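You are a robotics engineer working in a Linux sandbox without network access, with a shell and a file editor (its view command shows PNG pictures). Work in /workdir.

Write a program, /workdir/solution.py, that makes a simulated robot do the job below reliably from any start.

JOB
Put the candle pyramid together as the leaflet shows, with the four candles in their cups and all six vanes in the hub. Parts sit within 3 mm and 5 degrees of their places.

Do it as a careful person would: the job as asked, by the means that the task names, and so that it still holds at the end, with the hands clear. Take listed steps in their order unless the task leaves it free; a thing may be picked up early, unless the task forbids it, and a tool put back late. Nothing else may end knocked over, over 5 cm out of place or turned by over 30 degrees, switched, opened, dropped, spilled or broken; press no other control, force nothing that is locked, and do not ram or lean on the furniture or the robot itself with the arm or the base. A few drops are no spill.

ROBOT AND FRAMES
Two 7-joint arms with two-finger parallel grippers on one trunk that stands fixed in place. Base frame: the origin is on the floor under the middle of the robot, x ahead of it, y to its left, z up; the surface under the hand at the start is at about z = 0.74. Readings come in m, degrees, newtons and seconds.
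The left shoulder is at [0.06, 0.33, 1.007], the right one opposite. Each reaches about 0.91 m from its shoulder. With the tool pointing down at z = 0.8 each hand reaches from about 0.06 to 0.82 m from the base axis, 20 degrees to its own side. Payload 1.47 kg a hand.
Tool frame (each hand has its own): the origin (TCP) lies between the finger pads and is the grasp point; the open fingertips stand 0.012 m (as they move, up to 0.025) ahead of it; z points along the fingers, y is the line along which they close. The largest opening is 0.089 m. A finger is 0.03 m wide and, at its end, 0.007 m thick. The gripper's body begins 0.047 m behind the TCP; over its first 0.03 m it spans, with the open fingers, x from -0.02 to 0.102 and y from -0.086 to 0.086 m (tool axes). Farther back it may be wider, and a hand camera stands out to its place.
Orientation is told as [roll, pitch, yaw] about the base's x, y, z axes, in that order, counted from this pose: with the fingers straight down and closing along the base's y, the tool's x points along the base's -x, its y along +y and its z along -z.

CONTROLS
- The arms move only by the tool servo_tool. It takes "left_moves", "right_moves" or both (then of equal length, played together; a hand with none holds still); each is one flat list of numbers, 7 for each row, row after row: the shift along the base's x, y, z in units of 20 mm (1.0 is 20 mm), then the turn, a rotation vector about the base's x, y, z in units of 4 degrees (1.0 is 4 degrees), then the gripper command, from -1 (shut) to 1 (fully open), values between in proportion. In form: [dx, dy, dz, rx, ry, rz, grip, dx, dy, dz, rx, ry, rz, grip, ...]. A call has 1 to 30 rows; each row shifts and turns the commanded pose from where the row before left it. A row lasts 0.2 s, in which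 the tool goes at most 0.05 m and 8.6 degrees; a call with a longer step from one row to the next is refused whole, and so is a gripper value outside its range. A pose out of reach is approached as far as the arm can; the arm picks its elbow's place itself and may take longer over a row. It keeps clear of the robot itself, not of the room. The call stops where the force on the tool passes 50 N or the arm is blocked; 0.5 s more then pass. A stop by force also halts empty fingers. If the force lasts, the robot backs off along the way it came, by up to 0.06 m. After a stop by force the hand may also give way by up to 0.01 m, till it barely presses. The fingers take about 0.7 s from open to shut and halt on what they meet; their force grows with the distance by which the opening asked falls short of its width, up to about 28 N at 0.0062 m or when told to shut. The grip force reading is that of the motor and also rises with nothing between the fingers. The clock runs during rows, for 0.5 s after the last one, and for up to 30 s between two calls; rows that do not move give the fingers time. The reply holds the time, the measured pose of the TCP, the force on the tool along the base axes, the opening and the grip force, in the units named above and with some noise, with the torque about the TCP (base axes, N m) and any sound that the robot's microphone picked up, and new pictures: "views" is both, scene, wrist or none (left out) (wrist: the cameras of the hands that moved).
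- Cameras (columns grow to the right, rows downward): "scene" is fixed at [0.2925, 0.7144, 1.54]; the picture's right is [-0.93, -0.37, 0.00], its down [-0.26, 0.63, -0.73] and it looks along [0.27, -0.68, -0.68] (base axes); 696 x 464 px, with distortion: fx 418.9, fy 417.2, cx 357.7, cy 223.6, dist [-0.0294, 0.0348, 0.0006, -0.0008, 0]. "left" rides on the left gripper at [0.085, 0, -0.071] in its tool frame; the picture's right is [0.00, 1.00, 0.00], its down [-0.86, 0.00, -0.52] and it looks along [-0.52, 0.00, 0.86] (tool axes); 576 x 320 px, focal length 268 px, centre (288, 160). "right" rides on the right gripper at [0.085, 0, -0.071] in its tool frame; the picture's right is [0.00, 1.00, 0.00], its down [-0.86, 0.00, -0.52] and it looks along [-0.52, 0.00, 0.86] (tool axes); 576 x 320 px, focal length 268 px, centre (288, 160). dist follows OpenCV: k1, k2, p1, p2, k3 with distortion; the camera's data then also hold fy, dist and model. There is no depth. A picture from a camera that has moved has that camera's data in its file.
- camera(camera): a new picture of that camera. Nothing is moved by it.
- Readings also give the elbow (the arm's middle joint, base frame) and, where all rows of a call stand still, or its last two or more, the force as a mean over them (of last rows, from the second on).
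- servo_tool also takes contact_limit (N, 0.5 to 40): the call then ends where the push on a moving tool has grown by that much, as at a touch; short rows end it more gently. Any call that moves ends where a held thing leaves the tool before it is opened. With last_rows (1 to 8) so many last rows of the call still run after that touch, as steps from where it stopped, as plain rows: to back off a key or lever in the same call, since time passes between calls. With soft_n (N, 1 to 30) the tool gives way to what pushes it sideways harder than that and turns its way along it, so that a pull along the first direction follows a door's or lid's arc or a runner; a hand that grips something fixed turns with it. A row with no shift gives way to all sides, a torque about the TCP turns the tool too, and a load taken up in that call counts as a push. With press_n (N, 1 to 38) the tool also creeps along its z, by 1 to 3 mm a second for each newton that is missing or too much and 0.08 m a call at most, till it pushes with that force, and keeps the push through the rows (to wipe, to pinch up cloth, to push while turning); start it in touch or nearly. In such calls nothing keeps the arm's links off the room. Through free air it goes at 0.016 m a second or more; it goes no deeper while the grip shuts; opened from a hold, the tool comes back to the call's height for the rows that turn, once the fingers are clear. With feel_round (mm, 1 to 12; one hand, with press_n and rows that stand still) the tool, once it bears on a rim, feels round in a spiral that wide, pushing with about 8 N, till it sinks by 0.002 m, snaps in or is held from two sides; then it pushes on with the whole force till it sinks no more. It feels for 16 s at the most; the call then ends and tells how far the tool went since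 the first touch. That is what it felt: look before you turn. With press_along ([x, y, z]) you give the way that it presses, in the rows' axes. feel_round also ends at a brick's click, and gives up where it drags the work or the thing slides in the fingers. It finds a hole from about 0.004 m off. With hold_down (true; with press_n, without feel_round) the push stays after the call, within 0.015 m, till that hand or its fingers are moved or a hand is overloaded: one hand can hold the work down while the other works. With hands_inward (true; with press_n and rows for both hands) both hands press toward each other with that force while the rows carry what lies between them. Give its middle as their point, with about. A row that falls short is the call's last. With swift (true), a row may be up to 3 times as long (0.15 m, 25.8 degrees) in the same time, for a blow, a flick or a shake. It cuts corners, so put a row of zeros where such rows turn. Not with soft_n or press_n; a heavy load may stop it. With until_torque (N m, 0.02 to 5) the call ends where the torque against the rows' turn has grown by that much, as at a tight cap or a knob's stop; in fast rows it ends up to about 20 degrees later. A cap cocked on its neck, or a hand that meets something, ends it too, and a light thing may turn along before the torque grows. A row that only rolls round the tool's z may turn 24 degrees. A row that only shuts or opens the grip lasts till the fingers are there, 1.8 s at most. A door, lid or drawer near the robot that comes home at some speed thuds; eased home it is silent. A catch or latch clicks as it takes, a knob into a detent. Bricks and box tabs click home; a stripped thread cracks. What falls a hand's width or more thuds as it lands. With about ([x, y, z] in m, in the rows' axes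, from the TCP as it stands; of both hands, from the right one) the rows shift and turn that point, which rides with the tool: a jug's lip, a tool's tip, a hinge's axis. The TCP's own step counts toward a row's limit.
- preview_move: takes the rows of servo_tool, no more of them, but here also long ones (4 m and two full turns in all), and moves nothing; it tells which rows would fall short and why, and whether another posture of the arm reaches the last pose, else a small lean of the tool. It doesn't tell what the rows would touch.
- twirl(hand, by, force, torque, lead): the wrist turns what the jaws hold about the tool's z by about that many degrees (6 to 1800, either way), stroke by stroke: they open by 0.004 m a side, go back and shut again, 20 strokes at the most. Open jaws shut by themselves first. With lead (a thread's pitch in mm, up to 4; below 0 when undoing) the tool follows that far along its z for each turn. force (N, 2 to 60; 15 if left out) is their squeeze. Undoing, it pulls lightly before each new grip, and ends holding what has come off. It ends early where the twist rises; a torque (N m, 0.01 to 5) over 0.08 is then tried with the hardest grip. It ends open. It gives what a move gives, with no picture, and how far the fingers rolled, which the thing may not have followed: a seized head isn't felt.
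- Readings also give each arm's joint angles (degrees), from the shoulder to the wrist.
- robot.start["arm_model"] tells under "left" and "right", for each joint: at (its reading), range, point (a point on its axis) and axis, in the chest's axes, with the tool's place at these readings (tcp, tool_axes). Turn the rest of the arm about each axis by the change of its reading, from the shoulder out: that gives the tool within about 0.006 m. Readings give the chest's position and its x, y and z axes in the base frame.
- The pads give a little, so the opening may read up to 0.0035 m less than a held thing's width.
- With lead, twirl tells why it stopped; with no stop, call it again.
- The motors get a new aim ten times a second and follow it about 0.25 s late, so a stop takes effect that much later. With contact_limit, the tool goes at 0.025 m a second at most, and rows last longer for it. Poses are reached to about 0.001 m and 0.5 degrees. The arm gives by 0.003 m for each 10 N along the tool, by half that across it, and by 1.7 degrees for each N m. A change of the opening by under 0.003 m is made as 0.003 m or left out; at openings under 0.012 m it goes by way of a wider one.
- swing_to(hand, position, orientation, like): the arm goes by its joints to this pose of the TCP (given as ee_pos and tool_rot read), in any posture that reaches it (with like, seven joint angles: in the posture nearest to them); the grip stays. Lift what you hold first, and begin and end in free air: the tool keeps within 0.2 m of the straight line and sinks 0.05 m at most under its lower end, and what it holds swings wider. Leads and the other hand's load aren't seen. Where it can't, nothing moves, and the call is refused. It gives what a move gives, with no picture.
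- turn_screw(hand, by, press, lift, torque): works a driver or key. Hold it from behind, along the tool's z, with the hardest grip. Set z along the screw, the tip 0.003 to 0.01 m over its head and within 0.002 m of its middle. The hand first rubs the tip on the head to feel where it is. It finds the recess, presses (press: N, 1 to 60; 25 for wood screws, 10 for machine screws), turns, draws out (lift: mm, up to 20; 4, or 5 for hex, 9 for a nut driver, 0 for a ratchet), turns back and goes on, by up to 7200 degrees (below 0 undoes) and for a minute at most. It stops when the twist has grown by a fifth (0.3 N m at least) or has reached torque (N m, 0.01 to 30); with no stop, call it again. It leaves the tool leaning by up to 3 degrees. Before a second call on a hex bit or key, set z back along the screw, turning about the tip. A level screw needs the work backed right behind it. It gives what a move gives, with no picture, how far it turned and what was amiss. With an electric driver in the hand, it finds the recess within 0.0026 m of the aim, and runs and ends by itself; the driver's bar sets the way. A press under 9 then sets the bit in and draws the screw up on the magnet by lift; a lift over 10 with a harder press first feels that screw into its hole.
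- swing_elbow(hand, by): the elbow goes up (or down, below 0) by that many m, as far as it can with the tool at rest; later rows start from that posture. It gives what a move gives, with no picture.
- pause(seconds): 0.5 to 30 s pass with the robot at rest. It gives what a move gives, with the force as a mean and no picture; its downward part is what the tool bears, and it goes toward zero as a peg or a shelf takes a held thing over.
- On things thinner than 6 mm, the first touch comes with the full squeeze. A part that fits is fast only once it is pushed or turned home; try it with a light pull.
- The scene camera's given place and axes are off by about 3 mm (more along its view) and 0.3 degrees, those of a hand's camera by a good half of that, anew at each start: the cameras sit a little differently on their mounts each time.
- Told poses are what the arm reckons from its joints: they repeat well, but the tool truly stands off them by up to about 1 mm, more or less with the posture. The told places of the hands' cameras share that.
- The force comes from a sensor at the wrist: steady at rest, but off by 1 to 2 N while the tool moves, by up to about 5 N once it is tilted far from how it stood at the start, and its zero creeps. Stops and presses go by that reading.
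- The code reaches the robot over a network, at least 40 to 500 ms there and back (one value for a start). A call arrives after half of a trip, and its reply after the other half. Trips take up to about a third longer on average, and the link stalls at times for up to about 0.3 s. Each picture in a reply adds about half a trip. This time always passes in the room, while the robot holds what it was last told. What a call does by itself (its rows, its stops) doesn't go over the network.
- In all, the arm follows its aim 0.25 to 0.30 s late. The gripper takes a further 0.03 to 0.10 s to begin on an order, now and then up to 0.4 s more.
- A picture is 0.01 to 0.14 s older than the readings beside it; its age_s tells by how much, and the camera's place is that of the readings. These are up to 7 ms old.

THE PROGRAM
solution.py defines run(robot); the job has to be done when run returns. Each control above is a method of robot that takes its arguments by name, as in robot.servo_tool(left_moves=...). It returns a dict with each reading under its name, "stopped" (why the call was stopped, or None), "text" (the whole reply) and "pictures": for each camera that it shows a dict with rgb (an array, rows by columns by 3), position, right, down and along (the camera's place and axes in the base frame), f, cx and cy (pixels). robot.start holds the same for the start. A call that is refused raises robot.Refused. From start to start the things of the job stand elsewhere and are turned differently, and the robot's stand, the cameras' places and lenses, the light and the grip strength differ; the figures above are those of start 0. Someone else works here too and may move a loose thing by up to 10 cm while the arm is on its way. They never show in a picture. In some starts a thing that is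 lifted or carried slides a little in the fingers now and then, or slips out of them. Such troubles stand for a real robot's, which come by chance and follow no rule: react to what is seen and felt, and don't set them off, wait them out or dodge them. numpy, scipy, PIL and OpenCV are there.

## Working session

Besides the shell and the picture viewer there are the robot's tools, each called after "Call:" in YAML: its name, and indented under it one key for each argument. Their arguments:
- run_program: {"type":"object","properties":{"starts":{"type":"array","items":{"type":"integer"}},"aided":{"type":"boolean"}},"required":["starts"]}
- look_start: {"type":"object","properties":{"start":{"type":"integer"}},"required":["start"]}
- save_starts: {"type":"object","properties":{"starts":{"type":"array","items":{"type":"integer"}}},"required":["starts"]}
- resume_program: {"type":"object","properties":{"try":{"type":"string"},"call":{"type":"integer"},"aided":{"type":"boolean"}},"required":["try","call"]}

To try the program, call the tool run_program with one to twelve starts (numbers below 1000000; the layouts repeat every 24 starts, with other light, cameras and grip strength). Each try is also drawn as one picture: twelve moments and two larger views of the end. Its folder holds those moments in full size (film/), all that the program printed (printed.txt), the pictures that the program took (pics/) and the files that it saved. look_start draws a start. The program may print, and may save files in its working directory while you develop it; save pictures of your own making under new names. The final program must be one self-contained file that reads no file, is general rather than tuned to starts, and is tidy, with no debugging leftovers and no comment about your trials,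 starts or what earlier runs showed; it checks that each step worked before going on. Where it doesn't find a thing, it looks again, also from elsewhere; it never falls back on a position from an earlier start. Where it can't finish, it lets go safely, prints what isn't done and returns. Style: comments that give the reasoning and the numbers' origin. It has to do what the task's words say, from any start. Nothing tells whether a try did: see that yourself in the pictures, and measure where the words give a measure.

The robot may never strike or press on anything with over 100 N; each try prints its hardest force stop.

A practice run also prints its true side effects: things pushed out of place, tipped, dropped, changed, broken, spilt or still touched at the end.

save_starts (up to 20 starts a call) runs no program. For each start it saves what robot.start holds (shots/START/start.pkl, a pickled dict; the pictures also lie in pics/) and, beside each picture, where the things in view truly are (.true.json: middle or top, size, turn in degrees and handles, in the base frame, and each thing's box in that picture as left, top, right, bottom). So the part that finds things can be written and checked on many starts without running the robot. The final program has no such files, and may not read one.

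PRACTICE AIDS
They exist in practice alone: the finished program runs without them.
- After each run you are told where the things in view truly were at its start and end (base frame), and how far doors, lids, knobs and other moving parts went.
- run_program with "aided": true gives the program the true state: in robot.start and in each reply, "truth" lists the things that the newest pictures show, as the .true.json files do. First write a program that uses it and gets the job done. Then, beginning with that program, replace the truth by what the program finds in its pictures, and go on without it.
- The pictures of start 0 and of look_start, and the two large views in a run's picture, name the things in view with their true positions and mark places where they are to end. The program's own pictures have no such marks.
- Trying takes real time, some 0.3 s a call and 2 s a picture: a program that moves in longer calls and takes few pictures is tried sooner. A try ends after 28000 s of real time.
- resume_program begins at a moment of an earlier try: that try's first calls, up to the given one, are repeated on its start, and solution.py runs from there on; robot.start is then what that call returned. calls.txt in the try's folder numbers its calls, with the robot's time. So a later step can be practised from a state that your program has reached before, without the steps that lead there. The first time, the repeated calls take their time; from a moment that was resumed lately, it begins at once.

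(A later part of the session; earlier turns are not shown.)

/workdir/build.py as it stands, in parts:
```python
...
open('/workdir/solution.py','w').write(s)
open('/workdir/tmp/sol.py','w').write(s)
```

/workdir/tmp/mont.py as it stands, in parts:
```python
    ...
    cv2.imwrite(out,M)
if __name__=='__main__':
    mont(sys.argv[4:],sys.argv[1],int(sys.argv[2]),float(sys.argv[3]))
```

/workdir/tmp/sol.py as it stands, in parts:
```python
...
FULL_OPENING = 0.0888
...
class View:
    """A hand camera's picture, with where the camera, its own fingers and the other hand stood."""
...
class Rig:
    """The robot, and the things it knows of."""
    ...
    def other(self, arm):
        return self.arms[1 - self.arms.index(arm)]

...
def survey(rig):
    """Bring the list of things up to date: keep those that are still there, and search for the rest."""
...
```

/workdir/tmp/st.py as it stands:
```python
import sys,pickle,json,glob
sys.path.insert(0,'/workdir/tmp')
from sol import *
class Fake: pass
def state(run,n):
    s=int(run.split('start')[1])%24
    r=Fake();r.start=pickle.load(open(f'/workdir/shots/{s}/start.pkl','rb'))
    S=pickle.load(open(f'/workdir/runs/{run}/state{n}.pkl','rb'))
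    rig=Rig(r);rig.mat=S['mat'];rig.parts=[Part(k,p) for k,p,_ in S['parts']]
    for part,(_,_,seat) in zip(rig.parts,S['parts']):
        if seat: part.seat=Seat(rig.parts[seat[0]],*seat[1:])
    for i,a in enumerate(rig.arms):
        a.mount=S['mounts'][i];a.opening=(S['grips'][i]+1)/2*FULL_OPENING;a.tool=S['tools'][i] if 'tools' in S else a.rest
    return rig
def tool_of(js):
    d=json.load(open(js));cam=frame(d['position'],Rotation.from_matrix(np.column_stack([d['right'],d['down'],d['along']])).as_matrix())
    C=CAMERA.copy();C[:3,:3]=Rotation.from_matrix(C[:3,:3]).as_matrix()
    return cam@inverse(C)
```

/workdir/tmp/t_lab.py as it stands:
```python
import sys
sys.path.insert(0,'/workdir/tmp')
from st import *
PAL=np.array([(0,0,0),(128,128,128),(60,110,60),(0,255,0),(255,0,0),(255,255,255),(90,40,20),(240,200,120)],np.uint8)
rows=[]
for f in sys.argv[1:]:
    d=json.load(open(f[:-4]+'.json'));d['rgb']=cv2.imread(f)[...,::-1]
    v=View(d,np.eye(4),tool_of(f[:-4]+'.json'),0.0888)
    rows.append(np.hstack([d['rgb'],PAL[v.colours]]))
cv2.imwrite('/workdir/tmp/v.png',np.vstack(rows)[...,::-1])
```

Call:
run_program:
  starts: [1001,1002,1003,1004,1005,1006,1007,1008,1009,1010,1011,1012]

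```text
start 1001: the program ran to its end; ended at 1469 s after 882 calls; force stops 0; side effects: none; picture: runs/029_start1001/film.png
truly, at the start (base frame, m): pyramid base middle [0.654, -0.006, 0.764], turned -90.0 degrees; turntable middle [0.717, -0.192, 0.854], turned -91.0 degrees; wooden fir tree middle [0.389, -0.105, 0.777], turned 160.0 degrees; pillar middle [0.806, -0.308, 0.825], turned -102.0 degrees; pillar middle [0.795, -0.357, 0.825], turned -102.0 degrees; bridge bar middle [0.368, 0.16, 0.747], turned -145.0 degrees; candle middle [0.55, -0.297, 0.781], turned -86.0 degrees; candle middle [0.596, -0.294, 0.781], turned -86.0 degrees; candle middle [0.554, -0.343, 0.781], turned -86.0 degrees; candle middle [0.599, -0.34, 0.781], turned -86.0 degrees; vane hub middle [0.634, 0.199, 0.765], turned -93.0 degrees; vane middle [0.748, 0.531, 0.753], turned 94.0 degrees; vane middle [0.773, 0.373, 0.763], turned 0.0 degrees; vane middle [0.444, 0.339, 0.753], turned 78.0 degrees; vane middle [0.773, 0.269, 0.763], turned 0.0 degrees; vane middle [0.773, 0.217, 0.763], turned 0.0 degrees
truly, at the end (base frame, m): pyramid base middle [0.654, -0.005, 0.764], turned -90.0 degrees; turntable middle [0.654, -0.006, 0.872], turned -73.0 degrees; wooden fir tree middle [0.654, -0.006, 0.855], turned -175.0 degrees; pillar middle [0.654, 0.073, 0.844], turned -74.0 degrees; pillar middle [0.655, -0.083, 0.844], turned -74.0 degrees; bridge bar middle [0.654, -0.005, 0.914], turned -89.0 degrees; candle middle [0.72, 0.046, 0.799], turned -153.0 degrees; candle middle [0.589, -0.057, 0.799], turned 53.0 degrees; candle middle [0.72, -0.056, 0.799], turned -67.0 degrees; candle middle [0.589, 0.046, 0.799], turned 107.0 degrees;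 vane hub middle [0.654, -0.006, 0.966], turned -60.0 degrees; vane middle [0.613, 0.062, 0.965], turned 120.0 degrees; vane middle [0.694, -0.074, 0.966], turned -60.0 degrees; vane middle [0.575, -0.006, 0.965], turned -180.0 degrees; vane middle [0.733, -0.005, 0.966], turned 0.0 degrees; vane middle [0.615, -0.075, 0.966], turned -120.0 degrees
Setback: the vane has rolled over where it was laid down.
Setback: the left hand didn't get hold of the vane.
Setback: the vane has rolled over where it was laid down.
The candle pyramid is put together.

start 1002: the program ran to its end; ended at 1438 s after 894 calls; force stops 0; side effects: none; picture: runs/029_start1002/film.png
truly, at the start (base frame, m): pyramid base middle [0.571, -0.006, 0.764], turned -97.0 degrees; turntable middle [0.732, -0.211, 0.854], turned -109.0 degrees; wooden fir tree middle [0.49, -0.199, 0.777], turned -91.0 degrees; pillar middle [0.745, -0.335, 0.825], turned -62.0 degrees; pillar middle [0.769, -0.379, 0.825], turned -62.0 degrees; bridge bar middle [0.316, 0.016, 0.747], turned -86.0 degrees; candle middle [0.441, -0.285, 0.781], turned -68.0 degrees; candle middle [0.484, -0.268, 0.781], turned -68.0 degrees; candle middle [0.458, -0.327, 0.781], turned -68.0 degrees; candle middle [0.501, -0.31, 0.781], turned -68.0 degrees; vane hub middle [0.566, 0.189, 0.765], turned -106.0 degrees; vane middle [0.532, 0.391, 0.753], turned -12.0 degrees; vane middle [0.66, 0.45, 0.757], turned -91.0 degrees; vane middle [0.735, 0.432, 0.753], turned -92.0 degrees; vane middle [0.4, 0.193, 0.753], turned 172.0 degrees; vane middle [0.723, 0.217, 0.763], turned 0.0 degrees
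truly, at the end (base frame, m): pyramid base middle [0.571, -0.005, 0.764], turned -97.0 degrees; turntable middle [0.571, -0.006, 0.872], turned 10.0 degrees; wooden fir tree middle [0.571, -0.007, 0.855], turned -81.0 degrees; pillar middle [0.562, -0.083, 0.844], turned 71.0 degrees; pillar middle [0.581, 0.072, 0.844], turned -37.0 degrees; bridge bar middle [0.571, -0.006, 0.914], turned -97.0 degrees; candle middle [0.5, -0.048, 0.799], turned -18.0 degrees; candle middle [0.513, 0.053, 0.799], turned 102.0 degrees; candle middle [0.643, 0.038, 0.799], turned -20.0 degrees; candle middle [0.63, -0.064, 0.799], turned -165.0 degrees; vane hub middle [0.571, -0.007, 0.966], turned -111.0 degrees; vane middle [0.493, -0.019, 0.965], turned -171.0 degrees; vane middle [0.6, 0.067, 0.966], turned 69.0 degrees; vane middle [0.543, -0.081, 0.965], turned -111.0 degrees; vane middle [0.649, 0.005, 0.966], turned 9.0 degrees; vane middle [0.621, -0.068, 0.965], turned -51.0 degrees
Setback: the vane has rolled over where it was laid down.
Setback: the bar wouldn't go into its seat.
The candle pyramid is put together.

start 1003: the program ran to its end; ended at 1254 s after 662 calls; force stops 0; side effects: none; picture: runs/029_start1003/film.png
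truly, at the start (base frame, m): pyramid base middle [0.47, -0.042, 0.764], turned 4.0 degrees; turntable middle [0.889, -0.185, 0.838], turned 88.0 degrees; wooden fir tree middle [0.336, -0.255, 0.777], turned -79.0 degrees; pillar middle [0.697, -0.344, 0.825], turned -93.0 degrees; pillar middle [0.694, -0.394, 0.825], turned -93.0 degrees; bridge bar middle [0.486, 0.211, 0.747], turned -87.0 degrees; candle middle [0.52, -0.273, 0.781], turned -110.0 degrees; candle middle [0.563, -0.288, 0.781], turned -110.0 degrees; candle middle [0.504, -0.316, 0.781], turned -110.0 degrees; candle middle [0.547, -0.331, 0.781], turned -110.0 degrees; vane hub middle [0.575, 0.164, 0.765], turned -76.0 degrees; vane middle [0.553, 0.462, 0.753], turned -166.0 degrees; vane middle [0.723, 0.373, 0.763], turned 0.0 degrees; vane middle [0.558, 0.3, 0.753], turned -94.0 degrees; vane middle [0.723, 0.269, 0.763], turned 0.0 degrees; vane middle [0.405, 0.211, 0.753], turned 86.0 degrees
truly, at the end (base frame, m): pyramid base middle [0.47, -0.041, 0.764], turned 4.0 degrees; turntable middle [0.471, -0.041, 0.872], turned -164.0 degrees; wooden fir tree middle [0.471, -0.041, 0.855], turned 178.0 degrees; pillar middle [0.548, -0.036, 0.844], turned 93.0 degrees; pillar middle [0.392, -0.047, 0.844], turned -40.0 degrees; bridge bar middle [0.471, -0.041, 0.914], turned -176.0 degrees; candle middle [0.517, 0.027, 0.799], turned -47.0 degrees; candle middle [0.525, -0.103, 0.799], turned -176.0 degrees; candle middle [0.423, -0.11, 0.799], turned -86.0 degrees; candle middle [0.415, 0.02, 0.799], turned 59.0 degrees; vane hub middle [0.472, -0.04, 0.966], turned -101.0 degrees; vane middle [0.397, -0.066, 0.966], turned -161.0 degrees; vane middle [0.486, 0.038, 0.965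], turned 79.0 degrees; vane middle [0.532, -0.091, 0.965], turned -41.0 degrees; vane middle [0.411, 0.012, 0.965], turned 139.0 degrees
The candle pyramid is put together.

start 1004: the program ran to its end; ended at 1580 s after 844 calls; force stops 0; side effects: none; picture: runs/029_start1004/film.png
truly, at the start (base frame, m): pyramid base middle [0.594, -0.01, 0.764], turned -92.0 degrees; turntable middle [0.699, -0.223, 0.854], turned -90.0 degrees; wooden fir tree middle [0.491, -0.171, 0.777], turned -179.0 degrees; pillar middle [0.772, -0.336, 0.825], turned -103.0 degrees; pillar middle [0.761, -0.385, 0.825], turned -103.0 degrees; bridge bar middle [0.363, -0.026, 0.747], turned 114.0 degrees; candle middle [0.522, -0.302, 0.781], turned -119.0 degrees; candle middle [0.562, -0.325, 0.781], turned -119.0 degrees; candle middle [0.5, -0.343, 0.781], turned -119.0 degrees; candle middle [0.54, -0.365, 0.781], turned -119.0 degrees; vane hub middle [0.58, 0.175, 0.765], turned 173.0 degrees; vane middle [0.723, 0.425, 0.763], turned 0.0 degrees; vane middle [0.57, 0.372, 0.753], turned -65.0 degrees; vane middle [0.723, 0.321, 0.763], turned 0.0 degrees; vane middle [0.64, 0.54, 0.753], turned 4.0 degrees; vane middle [0.416, 0.302, 0.753], turned 33.0 degrees
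truly, at the end (base frame, m): pyramid base middle [0.594, -0.01, 0.764], turned -92.0 degrees; turntable middle [0.595, -0.009, 0.872], turned -73.0 degrees; wooden fir tree middle [0.595, -0.009, 0.855], turned 82.0 degrees; pillar middle [0.598, 0.069, 0.844], turned -77.0 degrees; pillar middle [0.591, -0.088, 0.844], turned -75.0 degrees; bridge bar middle [0.595, -0.009, 0.914], turned -92.0 degrees; candle middle [0.527, -0.058, 0.799], turned -14.0 degrees; candle middle [0.532, 0.044, 0.799], turned 0.0 degrees; candle middle [0.658, -0.063, 0.799], turned -149.0 degrees; vane hub middle [0.596, -0.008, 0.966], turned -77.0 degrees; vane middle [0.672, -0.031, 0.965], turned -17.0 degrees; vane middle [0.654, 0.046, 0.964], turned 43.0 degrees; vane middle [0.615, -0.085, 0.967], turned -77.0 degrees; vane middle [0.52, 0.014, 0.966], turned 163.0 degrees; vane middle [0.578, 0.069, 0.965], turned 103.0 degrees; vane middle [0.538, -0.063, 0.967], turned -137.0 degrees
Setback: the vane has rolled over where it was laid down.
Setback: the vane has slipped out of the left hand.
Setback: the vane has slipped out of the left hand.
The candle pyramid is put together.

start 1005: the program did not end by itself; ended at 51 s after 50 calls; force stops 0; side effects: none; picture: runs/029_start1005/film.png
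truly, at the start (base frame, m): pyramid base middle [0.617, -0.155, 0.764], turned -92.0 degrees; turntable middle [0.514, -0.593, 0.848], turned -146.0 degrees; wooden fir tree middle [0.398, -0.229, 0.777], turned -48.0 degrees; pillar middle [0.803, -0.472, 0.825], turned -111.0 degrees; pillar middle [0.785, -0.519, 0.825], turned -111.0 degrees; bridge bar middle [0.507, 0.001, 0.747], turned 7.0 degrees; candle middle [0.505, -0.423, 0.781], turned -96.0 degrees; candle middle [0.551, -0.428, 0.781], turned -96.0 degrees; candle middle [0.5, -0.469, 0.781], turned -96.0 degrees; candle middle [0.546, -0.474, 0.781], turned -96.0 degrees; vane hub middle [0.589, 0.221, 0.765], turned 3.0 degrees; vane middle [0.568, 0.35, 0.753], turned 11.0 degrees; vane middle [0.723, 0.223, 0.763], turned 0.0 degrees; vane middle [0.723, 0.171, 0.763], turned 0.0 degrees; vane middle [0.396, 0.176, 0.753], turned 113.0 degrees; vane middle [0.723, 0.067, 0.763], turned 0.0 degrees
truly, at the end (base frame, m): pyramid base middle [0.617, -0.155, 0.764], turned -92.0 degrees; wooden fir tree middle [0.398, -0.229, 0.777], turned -48.0 degrees; bridge bar middle [0.507, 0.001, 0.747], turned 7.0 degrees; candle middle [0.505, -0.423, 0.781], turned -96.0 degrees; vane hub middle [0.589, 0.221, 0.765], turned 3.0 degrees; vane middle [0.568, 0.35, 0.753], turned 11.0 degrees; vane middle [0.723, 0.223, 0.763], turned 0.0 degrees; vane middle [0.723, 0.171, 0.763], turned 0.0 degrees; vane middle [0.396, 0.176, 0.753], turned 113.0 degrees; vane middle [0.723, 0.067, 0.763], turned 0.0 degrees; vane middle [0.723, 0.015, 0.763], turned 0.0 degrees; candle block middle [0.526, -0.448, 0.75], turned -96.0 degrees

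start 1006: the program ran to its end; ended at 1399 s after 872 calls; force stops 0; side effects: none; picture: runs/029_start1006/film.png
truly, at the start (base frame, m): pyramid base middle [0.572, -0.11, 0.764], turned -99.0 degrees; turntable middle [0.846, -0.265, 0.848], turned -71.0 degrees; wooden fir tree middle [0.321, -0.208, 0.777], turned -60.0 degrees; pillar middle [0.75, -0.454, 0.825], turned -99.0 degrees; pillar middle [0.743, -0.503, 0.825], turned -99.0 degrees; bridge bar middle [0.561, 0.261, 0.747], turned 73.0 degrees; candle middle [0.587, -0.405, 0.781], turned -108.0 degrees; candle middle [0.63, -0.419, 0.781], turned -108.0 degrees; candle middle [0.572, -0.449, 0.781], turned -108.0 degrees; candle middle [0.616, -0.463, 0.781], turned -108.0 degrees; vane hub middle [0.566, 0.094, 0.765], turned -94.0 degrees; vane middle [0.713, 0.32, 0.763], turned 2.0 degrees; vane middle [0.399, 0.195, 0.753], turned 174.0 degrees; vane middle [0.716, 0.216, 0.763], turned 2.0 degrees; vane middle [0.693, 0.433, 0.753], turned 84.0 degrees; vane middle [0.719, 0.112, 0.763], turned 2.0 degrees
truly, at the end (base frame, m): pyramid base middle [0.572, -0.11, 0.764], turned -99.0 degrees; turntable middle [0.572, -0.111, 0.872], turned -36.0 degrees; wooden fir tree middle [0.572, -0.112, 0.855], turned -32.0 degrees; pillar middle [0.561, -0.188, 0.844], turned 34.0 degrees; pillar middle [0.584, -0.033, 0.844], turned -69.0 degrees; bridge bar middle [0.573, -0.111, 0.914], turned 82.0 degrees; candle middle [0.515, -0.05, 0.799], turned -62.0 degrees; candle middle [0.645, -0.07, 0.799], turned -28.0 degrees; candle middle [0.629, -0.171, 0.799], turned -146.0 degrees; candle middle [0.5, -0.151, 0.799], turned 142.0 degrees; vane hub middle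 [0.572, -0.112, 0.966], turned 6.0 degrees; vane middle [0.54, -0.184, 0.965], turned -114.0 degrees; vane middle [0.493, -0.12, 0.965], turned -174.0 degrees; vane middle [0.651, -0.103, 0.966], turned 6.0 degrees; vane middle [0.525, -0.048, 0.966], turned 126.0 degrees; vane middle [0.618, -0.176, 0.965], turned -54.0 degrees
Setback: the vane has rolled over where it was laid down.
Setback: the vane has rolled over where it was laid down.
Setback: the left arm didn't get where it was sent (it fell short).
The candle pyramid is put together.

start 1007: the program did not end by itself; ended at 52 s after 50 calls; force stops 0; side effects: none; picture: runs/029_start1007/film.png
truly, at the start (base frame, m): pyramid base middle [0.458, -0.047, 0.764], turned -50.0 degrees; turntable middle [0.784, -0.104, 0.854], turned -79.0 degrees; wooden fir tree middle [0.798, -0.233, 0.777], turned -16.0 degrees; pillar middle [0.721, -0.353, 0.825], turned -96.0 degrees; pillar middle [0.716, -0.403, 0.825], turned -96.0 degrees; bridge bar middle [0.394, 0.249, 0.747], turned 61.0 degrees; candle middle [0.491, -0.272, 0.781], turned -58.0 degrees; candle middle [0.53, -0.247, 0.781], turned -58.0 degrees; candle middle [0.516, -0.311, 0.781], turned -58.0 degrees; candle middle [0.555, -0.286, 0.781], turned -58.0 degrees; vane hub middle [0.566, 0.204, 0.765], turned -92.0 degrees; vane middle [0.498, 0.475, 0.753], turned 154.0 degrees; vane middle [0.723, 0.373, 0.763], turned 0.0 degrees; vane middle [0.723, 0.321, 0.763], turned 0.0 degrees; vane middle [0.554, 0.368, 0.753], turned 143.0 degrees; vane middle [0.723, 0.217, 0.763], turned 0.0 degrees
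truly, at the end (base frame, m): pyramid base middle [0.458, -0.047, 0.764], turned -50.0 degrees; turntable middle [0.784, -0.104, 0.854], turned -79.0 degrees; wooden fir tree middle [0.798, -0.233, 0.777], turned -16.0 degrees; pillar middle [0.721, -0.353, 0.825], turned -96.0 degrees; pillar middle [0.716, -0.403, 0.825], turned -96.0 degrees; bridge bar middle [0.394, 0.249, 0.747], turned 61.0 degrees; candle middle [0.491, -0.272, 0.781], turned -58.0 degrees; candle middle [0.53, -0.247, 0.781], turned -58.0 degrees; candle middle [0.516, -0.311, 0.781], turned -58.0 degrees; candle middle [0.555, -0.286, 0.781], turned -58.0 degrees; vane hub middle [0.566, 0.204, 0.765], turned -92.0 degrees; vane middle [0.498, 0.475, 0.753], turned 154.0 degrees; vane middle [0.723, 0.373, 0.763], turned 0.0 degrees; vane middle [0.723, 0.321, 0.763], turned 0.0 degrees; vane middle [0.554, 0.368, 0.753], turned 143.0 degrees; vane middle [0.723, 0.217, 0.763], turned 0.0 degrees

start 1008: the program ran to its end; ended at 2441 s after 1461 calls; force stops 0; side effects: none; picture: runs/029_start1008/film.png
truly, at the start (base frame, m): pyramid base middle [0.532, -0.1, 0.764], turned -97.0 degrees; turntable middle [0.677, -0.291, 0.854], turned -89.0 degrees; wooden fir tree middle [0.518, -0.291, 0.777], turned 148.0 degrees; pillar middle [0.725, -0.403, 0.825], turned -65.0 degrees; pillar middle [0.746, -0.448, 0.825], turned -65.0 degrees; bridge bar middle [0.418, 0.136, 0.747], turned 54.0 degrees; candle middle [0.517, -0.399, 0.781], turned -89.0 degrees; candle middle [0.563, -0.398, 0.781], turned -89.0 degrees; candle middle [0.518, -0.445, 0.781], turned -89.0 degrees; candle middle [0.564, -0.444, 0.781], turned -89.0 degrees; vane hub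 middle [0.567, 0.102, 0.765], turned -98.0 degrees; vane middle [0.676, 0.446, 0.753], turned -10.0 degrees; vane middle [0.561, 0.2, 0.753], turned -171.0 degrees; vane middle [0.723, 0.221, 0.763], turned 0.0 degrees; vane middle [0.723, 0.169, 0.763], turned 0.0 degrees; vane middle [0.488, 0.361, 0.753], turned -148.0 degrees
truly, at the end (base frame, m): pyramid base middle [0.532, -0.1, 0.764], turned -97.0 degrees; turntable middle [0.532, -0.1, 0.872], turned -65.0 degrees; wooden fir tree middle [0.532, -0.1, 0.855], turned 179.0 degrees; pillar middle [0.542, -0.023, 0.845], turned -52.0 degrees; pillar middle [0.522, -0.177, 0.845], turned -36.0 degrees; bridge bar middle [0.532, -0.1, 0.914], turned 83.0 degrees; candle middle [0.461, -0.142, 0.799], turned 140.0 degrees; candle middle [0.474, -0.041, 0.799], turned -12.0 degrees; candle middle [0.603, -0.058, 0.799], turned -13.0 degrees; vane hub middle [0.531, -0.1, 0.966], turned -127.0 degrees; vane middle [0.61, -0.11, 0.967], turned -7.0 degrees; vane middle [0.453, -0.089, 0.964], turned 173.0 degrees; vane middle [0.723, 0.221, 0.763], turned 0.0 degrees; vane middle [0.723, 0.169, 0.763], turned 0.0 degrees; vane middle [0.483, -0.163, 0.964], turned -127.0 degrees; vane middle [0.5, -0.027, 0.965], turned 113.0 degrees
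Setback: the vane has slipped out of the left hand.
Setback: can't find the vane.
Setback: can't find the vane.
Setback: can't find the vane.
Setback: can't find the vane.
Setback: can't find the vane.
Setback: can't find the vane.
Setback: can't find the vane.
Setback: can't find the vane.
Setback: can't find the vane.
Setback: can't find the vane.
Not done; still to be put in: 2 x vane.

start 1009: the program ran to its end; ended at 1597 s after 910 calls; force stops 0; side effects: none; picture: runs/029_start1009/film.png
truly, at the start (base frame, m): pyramid base middle [0.547, -0.118, 0.764], turned -88.0 degrees; turntable middle [0.82, -0.184, 0.848], turned 140.0 degrees; wooden fir tree middle [0.315, -0.231, 0.777], turned -101.0 degrees; pillar middle [0.731, -0.456, 0.825], turned -87.0 degrees; pillar middle [0.733, -0.506, 0.825], turned -87.0 degrees; bridge bar middle [0.354, 0.234, 0.747], turned -50.0 degrees; candle middle [0.497, -0.4, 0.781], turned -97.0 degrees; candle middle [0.542, -0.405, 0.781], turned -97.0 degrees; candle middle [0.491, -0.445, 0.781], turned -97.0 degrees; candle middle [0.537, -0.451, 0.781], turned -97.0 degrees; vane hub middle [0.586, 0.126, 0.765], turned -96.0 degrees; vane middle [0.723, 0.325, 0.763], turned 0.0 degrees; vane middle [0.518, 0.234, 0.753], turned -6.0 degrees; vane middle [0.723, 0.221, 0.763], turned 0.0 degrees; vane middle [0.415, 0.059, 0.754], turned -158.0 degrees; vane middle [0.723, 0.117, 0.763], turned 0.0 degrees
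truly, at the end (base frame, m): pyramid base middle [0.547, -0.118, 0.764], turned -88.0 degrees; turntable middle [0.547, -0.118, 0.872], turned 164.0 degrees; wooden fir tree middle [0.547, -0.118, 0.855], turned -63.0 degrees; pillar middle [0.55, -0.196, 0.844], turned 47.0 degrees; pillar middle [0.544, -0.04, 0.844], turned -137.0 degrees; bridge bar middle [0.547, -0.118, 0.914], turned -88.0 degrees; candle middle [0.61, -0.064, 0.799], turned -53.0 degrees; candle middle [0.48, -0.069, 0.799], turned 5.0 degrees; candle middle [0.483, -0.171, 0.799], turned 101.0 degrees; candle middle [0.614, -0.167, 0.799], turned -132.0 degrees; vane hub middle [0.548, -0.118, 0.966], turned 136.0 degrees; vane middle [0.624, -0.096, 0.965], turned 16.0 degrees; vane middle [0.472, -0.14, 0.966], turned -164.0 degrees; vane middle [0.529, -0.195, 0.966], turned -104.0 degrees; vane middle [0.491, -0.063, 0.966], turned 136.0 degrees; vane middle [0.567, -0.041, 0.965], turned 76.0 degrees
Setback: the bar has slipped out of the right hand.
Setback: the vane has slipped out of the left hand.
Setback: the vane isn't where it was seen.
Setback: the vane isn't in the fingers as it should be.
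Setback: the vane has rolled over where it was laid down.
The candle pyramid is put together.

start 1010: the program ran to its end; ended at 1351 s after 716 calls; force stops 0; side effects: none; picture: runs/029_start1010/film.png
truly, at the start (base frame, m): pyramid base middle [0.579, -0.061, 0.764], turned -83.0 degrees; turntable middle [0.829, -0.186, 0.848], turned 117.0 degrees; wooden fir tree middle [0.814, -0.367, 0.777], turned -143.0 degrees; pillar middle [0.678, -0.394, 0.825], turned -77.0 degrees; pillar middle [0.69, -0.443, 0.825], turned -77.0 degrees; bridge bar middle [0.423, 0.233, 0.747], turned -1.0 degrees; candle middle [0.438, -0.3, 0.781], turned -123.0 degrees; candle middle [0.477, -0.325, 0.781], turned -123.0 degrees; candle middle [0.413, -0.338, 0.781], turned -123.0 degrees; candle middle [0.451, -0.363, 0.781], turned -123.0 degrees; vane hub middle [0.496, 0.142, 0.765], turned -93.0 degrees; vane middle [0.838, 0.486, 0.753], turned 2.0 degrees; vane middle [0.709, 0.346, 0.763], turned 0.0 degrees; vane middle [0.709, 0.294, 0.763], turned 0.0 degrees; vane middle [0.709, 0.242, 0.763], turned 0.0 degrees; vane middle [0.394, 0.323, 0.753], turned 130.0 degrees
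truly, at the end (base frame, m): pyramid base middle [0.579, -0.061, 0.764], turned -83.0 degrees; turntable middle [0.58, -0.06, 0.872], turned 145.0 degrees; wooden fir tree middle [0.58, -0.06, 0.855], turned -118.0 degrees; pillar middle [0.589, -0.138, 0.844], turned 82.0 degrees; pillar middle [0.57, 0.017, 0.844], turned -38.0 degrees; bridge bar middle [0.58, -0.06, 0.914], turned 97.0 degrees; candle middle [0.638, -0.002, 0.799], turned 152.0 degrees; candle middle [0.65, -0.103, 0.799], turned 109.0 degrees; candle middle [0.521, -0.119, 0.799], turned -19.0 degrees; candle middle [0.508, -0.018, 0.799], turned 95.0 degrees; vane hub middle [0.581, -0.059, 0.966], turned -157.0 degrees; vane middle [0.591, 0.019, 0.965], turned 83.0 degrees; vane middle [0.654, -0.029, 0.965], turned 23.0 degrees; vane middle [0.571, -0.138, 0.966], turned -97.0 degrees; vane middle [0.644, -0.107, 0.966], turned -37.0 degrees; vane middle [0.508, -0.09, 0.966], turned -157.0 degrees
Setback: the vane has rolled over where it was laid down.
The candle pyramid is put together.

start 1011: the program ran to its end; ended at 1135 s after 591 calls; force stops 0; side effects: none; picture: runs/029_start1011/film.png
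truly, at the start (base frame, m): pyramid base middle [0.448, -0.117, 0.764], turned 41.0 degrees; turntable middle [0.84, -0.173, 0.848], turned -115.0 degrees; wooden fir tree middle [0.482, -0.476, 0.777], turned 76.0 degrees; pillar middle [0.695, -0.382, 0.825], turned -111.0 degrees; pillar middle [0.677, -0.429, 0.825], turned -111.0 degrees; bridge bar middle [0.46, 0.18, 0.747], turned -75.0 degrees; candle middle [0.54, -0.34, 0.781], turned -100.0 degrees; candle middle [0.585, -0.347, 0.781], turned -100.0 degrees; candle middle [0.532, -0.385, 0.781], turned -100.0 degrees; candle middle [0.577, -0.393, 0.781], turned -100.0 degrees; vane hub middle [0.571, 0.207, 0.765], turned -74.0 degrees; vane middle [0.669, 0.409, 0.753], turned 22.0 degrees; vane middle [0.718, 0.317, 0.763], turned -2.0 degrees; vane middle [0.717, 0.265, 0.763], turned -2.0 degrees; vane middle [0.715, 0.213, 0.763], turned -2.0 degrees; vane middle [0.437, 0.344, 0.753], turned 180.0 degrees
truly, at the end (base frame, m): pyramid base middle [0.448, -0.117, 0.764], turned 41.0 degrees; turntable middle [0.448, -0.118, 0.872], turned -80.0 degrees; wooden fir tree middle [0.448, -0.119, 0.855], turned 18.0 degrees; pillar middle [0.507, -0.066, 0.844], turned 11.0 degrees; pillar middle [0.39, -0.169, 0.844], turned -93.0 degrees; bridge bar middle [0.448, -0.118, 0.914], turned -139.0 degrees; candle middle [0.367, -0.102, 0.799], turned 149.0 degrees; candle middle [0.529, -0.132, 0.799], turned -97.0 degrees; candle middle [0.453, -0.2, 0.799], turned 76.0 degrees; candle middle [0.443, -0.035, 0.799], turned 24.0 degrees; vane hub middle [0.448, -0.119, 0.966], turned 161.0 degrees; vane middle [0.374, -0.093, 0.966], turned 161.0 degrees; vane middle [0.388, -0.17, 0.965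], turned -139.0 degrees; vane middle [0.508, -0.067, 0.966], turned 41.0 degrees; vane middle [0.523, -0.145, 0.965], turned -19.0 degrees; vane middle [0.434, -0.041, 0.966], turned 101.0 degrees
The candle pyramid is put together.

start 1012: the program ran to its end; ended at 1072 s after 674 calls; force stops 0; side effects: none; picture: runs/029_start1012/film.png
truly, at the start (base frame, m): pyramid base middle [0.417, -0.061, 0.764], turned 11.0 degrees; turntable middle [0.803, -0.25, 0.838], turned -5.0 degrees; wooden fir tree middle [0.537, -0.401, 0.777], turned 175.0 degrees; pillar middle [0.693, -0.402, 0.825], turned -117.0 degrees; pillar middle [0.671, -0.446, 0.825], turned -117.0 degrees; bridge bar middle [0.412, 0.208, 0.747], turned -84.0 degrees; candle middle [0.4, -0.351, 0.781], turned -52.0 degrees; candle middle [0.436, -0.323, 0.781], turned -52.0 degrees; candle middle [0.428, -0.387, 0.781], turned -52.0 degrees; candle middle [0.465, -0.359, 0.781], turned -52.0 degrees; vane hub middle [0.508, 0.163, 0.765], turned -110.0 degrees; vane middle [0.723, 0.375, 0.763], turned 0.0 degrees; vane middle [0.688, 0.473, 0.753], turned -23.0 degrees; vane middle [0.504, 0.302, 0.753], turned 52.0 degrees; vane middle [0.723, 0.219, 0.763], turned 0.0 degrees; vane middle [0.723, 0.167, 0.763], turned 0.0 degrees
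truly, at the end (base frame, m): pyramid base middle [0.417, -0.061, 0.764], turned 11.0 degrees; turntable middle [0.417, -0.061, 0.872], turned -14.0 degrees; wooden fir tree middle [0.417, -0.061, 0.855], turned 3.0 degrees; pillar middle [0.494, -0.045, 0.844], turned -153.0 degrees; pillar middle [0.341, -0.076, 0.844], turned 149.0 degrees; bridge bar middle [0.417, -0.061, 0.914], turned -169.0 degrees; candle middle [0.38, -0.135, 0.799], turned 170.0 degrees; candle middle [0.354, -0.007, 0.799], turned 55.0 degrees; candle middle [0.48, -0.115, 0.799], turned -38.0 degrees; candle middle [0.454, 0.013, 0.799], turned 13.0 degrees; vane hub middle [0.416, -0.062, 0.966], turned 130.0 degrees; vane middle [0.389, -0.136, 0.965], turned -110.0 degrees; vane middle [0.443, 0.013, 0.966], turned 70.0 degrees; vane middle [0.365, -0.001, 0.965], turned 130.0 degrees; vane middle [0.338, -0.076, 0.965], turned -170.0 degrees; vane middle [0.494, -0.048, 0.966], turned 10.0 degrees
Setback: the vane has slipped out of the left hand.
The candle pyramid is put together.
```

```bash
cd /workdir; for s in 1005 1007 1008; do echo "== $s"; ls runs/029_start$s; cat runs/029_start$s/printed.txt | tail -20; tail -3 runs/029_start$s/calls.txt; ls runs/029_start$s/pics | wc -l; done; free -m; nproc; cat /sys/fs/cgroup/memory.max /sys/fs/cgroup/memory.peak /sys/fs/cgroup/memory.events 2>/dev/null; df -h /workdir /tmp | cat; du -sh runs
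```

```text
== 1005
calls.txt
film
film.png
pics
printed.txt
solution.py
48 47.6 s camera
49 47.7 s preview_move
50 51.3 s servo_tool
30
== 1007
calls.txt
film
film.png
pics
printed.txt
solution.py
48 48.1 s camera
49 48.2 s preview_move
50 51.9 s servo_tool
30
== 1008
calls.txt
film
film.png
pics
printed.txt
solution.py
Setback: the vane has slipped out of the left hand.
Setback: can't find the vane.
Setback: can't find the vane.
Setback: can't find the vane.
Setback: can't find the vane.
Setback: can't find the vane.
Setback: can't find the vane.
Setback: can't find the vane.
Setback: can't find the vane.
Setback: can't find the vane.
Setback: can't find the vane.
Not done; still to be put in: 2 x vane.
1459 2434.5 s camera
1460 2435.3 s preview_move
1461 2440.6 s servo_tool
810
               total        used        free      shared  buff/cache   available
Mem:            3984         284        3760          13         127        3700
Swap:              0           0           0
2
Filesystem      Size  Used Avail Use% Mounted on
/dev/vda        252G  3.5G   78G   5% /
/dev/vda        252G  3.5G   78G   5% /
2.0G	runs
```

```bash
cd /workdir && python3 build.py && ls runs/029_start1008/pics | grep png | tr '\n' ' ' | cut -c1-3000; cat > tmp/t_sv.py <<'E'
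import sys,resource,time
sys.path.insert(0,'/workdir/tmp')
from st import *
import sol
from PIL import Image
def rss(): return resource.getrusage(resource.RUSAGE_SELF).ru_maxrss//1024
def new_rig(run):
    r=Fake();r.start=pickle.load(open(f"/workdir/shots/{int(run.split('start')[1])%24}/start.pkl",'rb'));rig=Rig(r)
    for a in rig.arms: a.tool=a.rest
    return rig
def load(rig,run,lo,hi):
    by={a:[] for a in rig.arms}
    for f in sorted(glob.glob(f'/workdir/runs/{run}/pics/*t.json'),key=lambda f:int(f.split('/')[-1].split('_')[0])):
        n,name=f.split('/')[-1][:-5].split('_')
        if lo<=int(n)<=hi:
            a=rig.arms[name=='left'];d=json.load(open(f));d['rgb']=np.array(Image.open(f[:-4]+'png').convert('RGB'))
            v=View(d,a.mount,tool_of(f),FULL_OPENING,rig.other(a).outline);v.number=int(n);v.truth=[];by[a].append(v)
    return {a:v for a,v in by.items() if v}
def replay(rig,run,*spans):
    spans=list(spans)
    class Out(Exception): pass
    def lo(rig,spots):
        if not spans: raise Out
        return load(rig,run,*spans.pop(0))
    sol.look_over=lo
    try: survey(rig)
    except Out: print('   (wants another look)')
if __name__=='__main__':
    import os;os.chdir('/tmp')
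    run=sys.argv[1];rig=new_rig(run);print('rss',rss())
    sol.dbg=lambda *a: None if a[0].strip().startswith(('try','fit')) and '-v' not in sys.argv else print(*a)
    for s in sys.argv[2:]:
        if s[0]=='-': continue
        t=time.process_time();replay(rig,run,*[tuple(map(int,x.split('-'))) for x in s.split(',')]);print('rss',rss(),'cpu %.1f'%(time.process_time()-t))
E
echo; python3 tmp/t_sv.py 029_start1008 1-50
```

```text
000_left.png 000_right.png 000_scene.png 015_right.png 018_right.png 022_right.png 025_right.png 029_right.png 032_right.png 039_left.png 043_left.png 047_left.png 050_left.png 054_left.png 057_left.png 065_right.png 069_right.png 072_right.png 076_right.png 079_right.png 083_right.png 090_left.png 094_left.png 097_left.png 1001_left.png 1004_left.png 1007_left.png 1010_left.png 1013_left.png 1019_right.png 101_left.png 1022_right.png 1025_right.png 1028_right.png 1031_right.png 1034_right.png 1040_left.png 1043_left.png 1046_left.png 104_left.png 1050_left.png 1053_left.png 1056_left.png 1062_right.png 1065_right.png 1068_right.png 1071_right.png 1074_right.png 1077_right.png 1083_left.png 1086_left.png 1089_left.png 108_left.png 1092_left.png 1095_left.png 1098_left.png 1104_right.png 1107_right.png 1111_right.png 1114_right.png 1117_right.png 1120_right.png 1126_left.png 1129_left.png 1132_left.png 1135_left.png 1138_left.png 1141_left.png 1147_right.png 114_right.png 1150_right.png 1153_right.png 1156_right.png 1159_right.png 1162_right.png 1168_left.png 1171_left.png 1174_left.png 1177_left.png 1180_left.png 1184_left.png 1190_right.png 1193_right.png 1196_right.png 1199_right.png 1202_right.png 1205_right.png 1211_left.png 1214_left.png 1217_left.png 1220_left.png 1223_left.png 1226_left.png 1232_right.png 1235_right.png 1238_right.png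 123_right.png 1241_right.png 1244_right.png 1247_right.png 1254_left.png 1257_left.png 1260_left.png 1263_left.png 1266_left.png 1269_left.png 1275_right.png 1278_right.png 1281_right.png 1284_right.png 1287_right.png 1290_right.png 1296_left.png 1299_left.png 1302_left.png 1305_left.png 1308_left.png 1311_left.png 1317_right.png 1320_right.png 1323_right.png 1326_right.png 132_right.png 1330_right.png 1333_right.png 1339_left.png 1342_left.png 1345_left.png 1348_left.png 1351_left.png 1354_left.png 1360_right.png 1363_right.png 1366_right.png 1369_right.png 136_right.png 1372_right.png 1375_right.png 1381_left.png 1384_left.png 1387_left.png 1390_left.png 1393_left.png 1396_left.png 1402_right.png 1405_right.png 1409_right.png 1412_right.png 1415_right.png 1418_right.png 1424_left.png 1427_left.png 1430_left.png 1433_left.png 1436_left.png 1439_left.png 1445_right.png 1448_right.png 1451_right.png 1454_right.png 1457_right.png 1460_right.png 1467_left.png 1470_left.png 1473_left.png 1476_left.png 1479_left.png 1482_left.png 1488_right.png 1492_right.png 1495_right.png 1498_right.png 149_right.png 1501_right.png 1505_right.png 150_left.png 1511_left.png 1514_left.png 1517_left.png 1520_left.png 1523_left.png 1526_left.png 152_right.png 153_left.png 156_right.png 157_left.png 161_right.png 162_left.png 171_right.png 187_right.png 188_left.png 190_right.png 191_left.png 197_right.png 198_left.png 201_right.png 202_left.png 211_right.png 223_right.png 224_left.png 226_right.png 227_left.png 231_right.png 232_left.png 235_right.png 236_left.png 242_right.png 257_right.png 258_left.png 260_right.png 261_left.png 2

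rss 85
mount right [1.1, 0.4, 3.7, 0.1, 0.3, 0.0] 0.79
mount left [-1.7, -2.4, -2.1, -0.1, 0.1, 0.1] 0.82
   found base 1.39 [ 0.531 -0.099  0.764]
   found hub 1.65 [0.565 0.102 0.766]
   found turntable 1.69 [ 0.676 -0.29   0.856]
   found bar 1.76 [0.416 0.136 0.748]
   found candle 1.58 [ 0.562 -0.397  0.784]
   found candle 1.58 [ 0.517 -0.444  0.784]
   found candle 1.58 [ 0.563 -0.443  0.784]
   found candle 1.50 [ 0.516 -0.398  0.784]
   found tree 1.46 [ 0.517 -0.29   0.778]
   found rack 1.66 [0.686 0.194 0.75 ]
      seat vane 0.22 0.66 [-1.7, -0.8, 0.4, 2.3, 0.7, -0.1]
      seat vane 0.21 0.68 [-1.4, -1.6, 0.0, -3.7, 0.5, 1.6]
      seat vane 0.75 0.99 [0.2, 0.8, 2.0, 0.2, 0.7, -0.6]
      seat vane 0.72 0.99 [0.7, 0.6, 2.0, -0.1, -0.5, -0.3]
      seat vane 0.26 0.67 [-1.7, -2.1, 0.6, 0.0, 0.0, 2.0]
      seat vane 0.23 0.52 [-1.5, 0.8, 0.4, -2.5, 1.4, -0.1]
   found pillar block 1.64 [ 0.734 -0.425  0.751]
      seat pillar 0.80 1.00 [-0.2, 0.0, 0.3, -0.1, -0.1, 0.0]
      seat pillar 0.77 1.00 [-0.4, -0.2, 0.2, -0.1, 0.0, 0.0]
   found candle block 1.63 [ 0.539 -0.42   0.751]
   found rest 0.43 [0.484 0.379 0.754]
   found rest 0.43 [0.484 0.379 0.754]
   found vane 1.78 [0.674 0.444 0.752]
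   found vane 1.76 [ 0.787 -0.175  0.754]
   found vane 1.71 [0.559 0.199 0.754]
   found vane 1.74 [0.486 0.359 0.751]
rss 490 cpu 18.4
```

```bash
cd /workdir && python3 tmp/t_sv.py 029_start1008 1-60,61-110 | grep -v candle
```

```text
rss 85
mount right [1.4, 0.4, 3.6, 0.1, 0.2, 0.0] 0.79
mount left [-1.7, -2.3, -2.0, -0.2, 0.2, 0.2] 0.76
   found base 1.27 [ 0.53  -0.099  0.764]
   found hub 1.41 [0.564 0.101 0.765]
   found turntable 1.67 [ 0.676 -0.29   0.856]
   found bar 1.75 [0.415 0.135 0.747]
   found tree 1.44 [ 0.517 -0.29   0.777]
   found rack 1.61 [0.686 0.194 0.75 ]
      seat vane 0.24 0.64 [-1.2, -3.4, -0.9, 0.8, 2.4, 2.6]
      seat vane 0.22 0.66 [-0.3, -1.2, -0.3, -3.0, 5.3, 2.3]
      seat vane 0.75 0.99 [0.0, -0.1, 1.0, -0.1, 0.0, 0.1]
      seat vane 0.79 0.99 [0.4, -0.4, 0.7, -0.6, -0.2, 0.1]
      seat vane 0.26 0.66 [-1.8, -2.2, 0.3, 1.0, 2.2, -0.4]
      seat vane 0.21 0.55 [-1.5, 1.5, 0.1, -0.3, 1.0, 0.0]
   found pillar block 1.63 [ 0.734 -0.425  0.751]
      seat pillar 0.80 1.00 [-0.2, 0.0, 0.4, -0.1, 0.0, 0.0]
      seat pillar 0.77 1.00 [-0.4, -0.2, 0.1, -0.2, 0.1, 0.0]
   found rest 0.41 [0.496 0.346 0.754]
   found rest 0.41 [0.496 0.346 0.754]
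   found vane 1.78 [0.558 0.199 0.753]
   found vane 1.74 [ 0.787 -0.175  0.754]
   found vane 1.73 [0.673 0.444 0.753]
   found vane 1.71 [0.485 0.359 0.753]
rss 519 cpu 20.5
```

```bash
cd /workdir && python3 tmp/t_lab.py runs/029_start1008/pics/{047,050,054}_left.png
```

```text
(no output)
```

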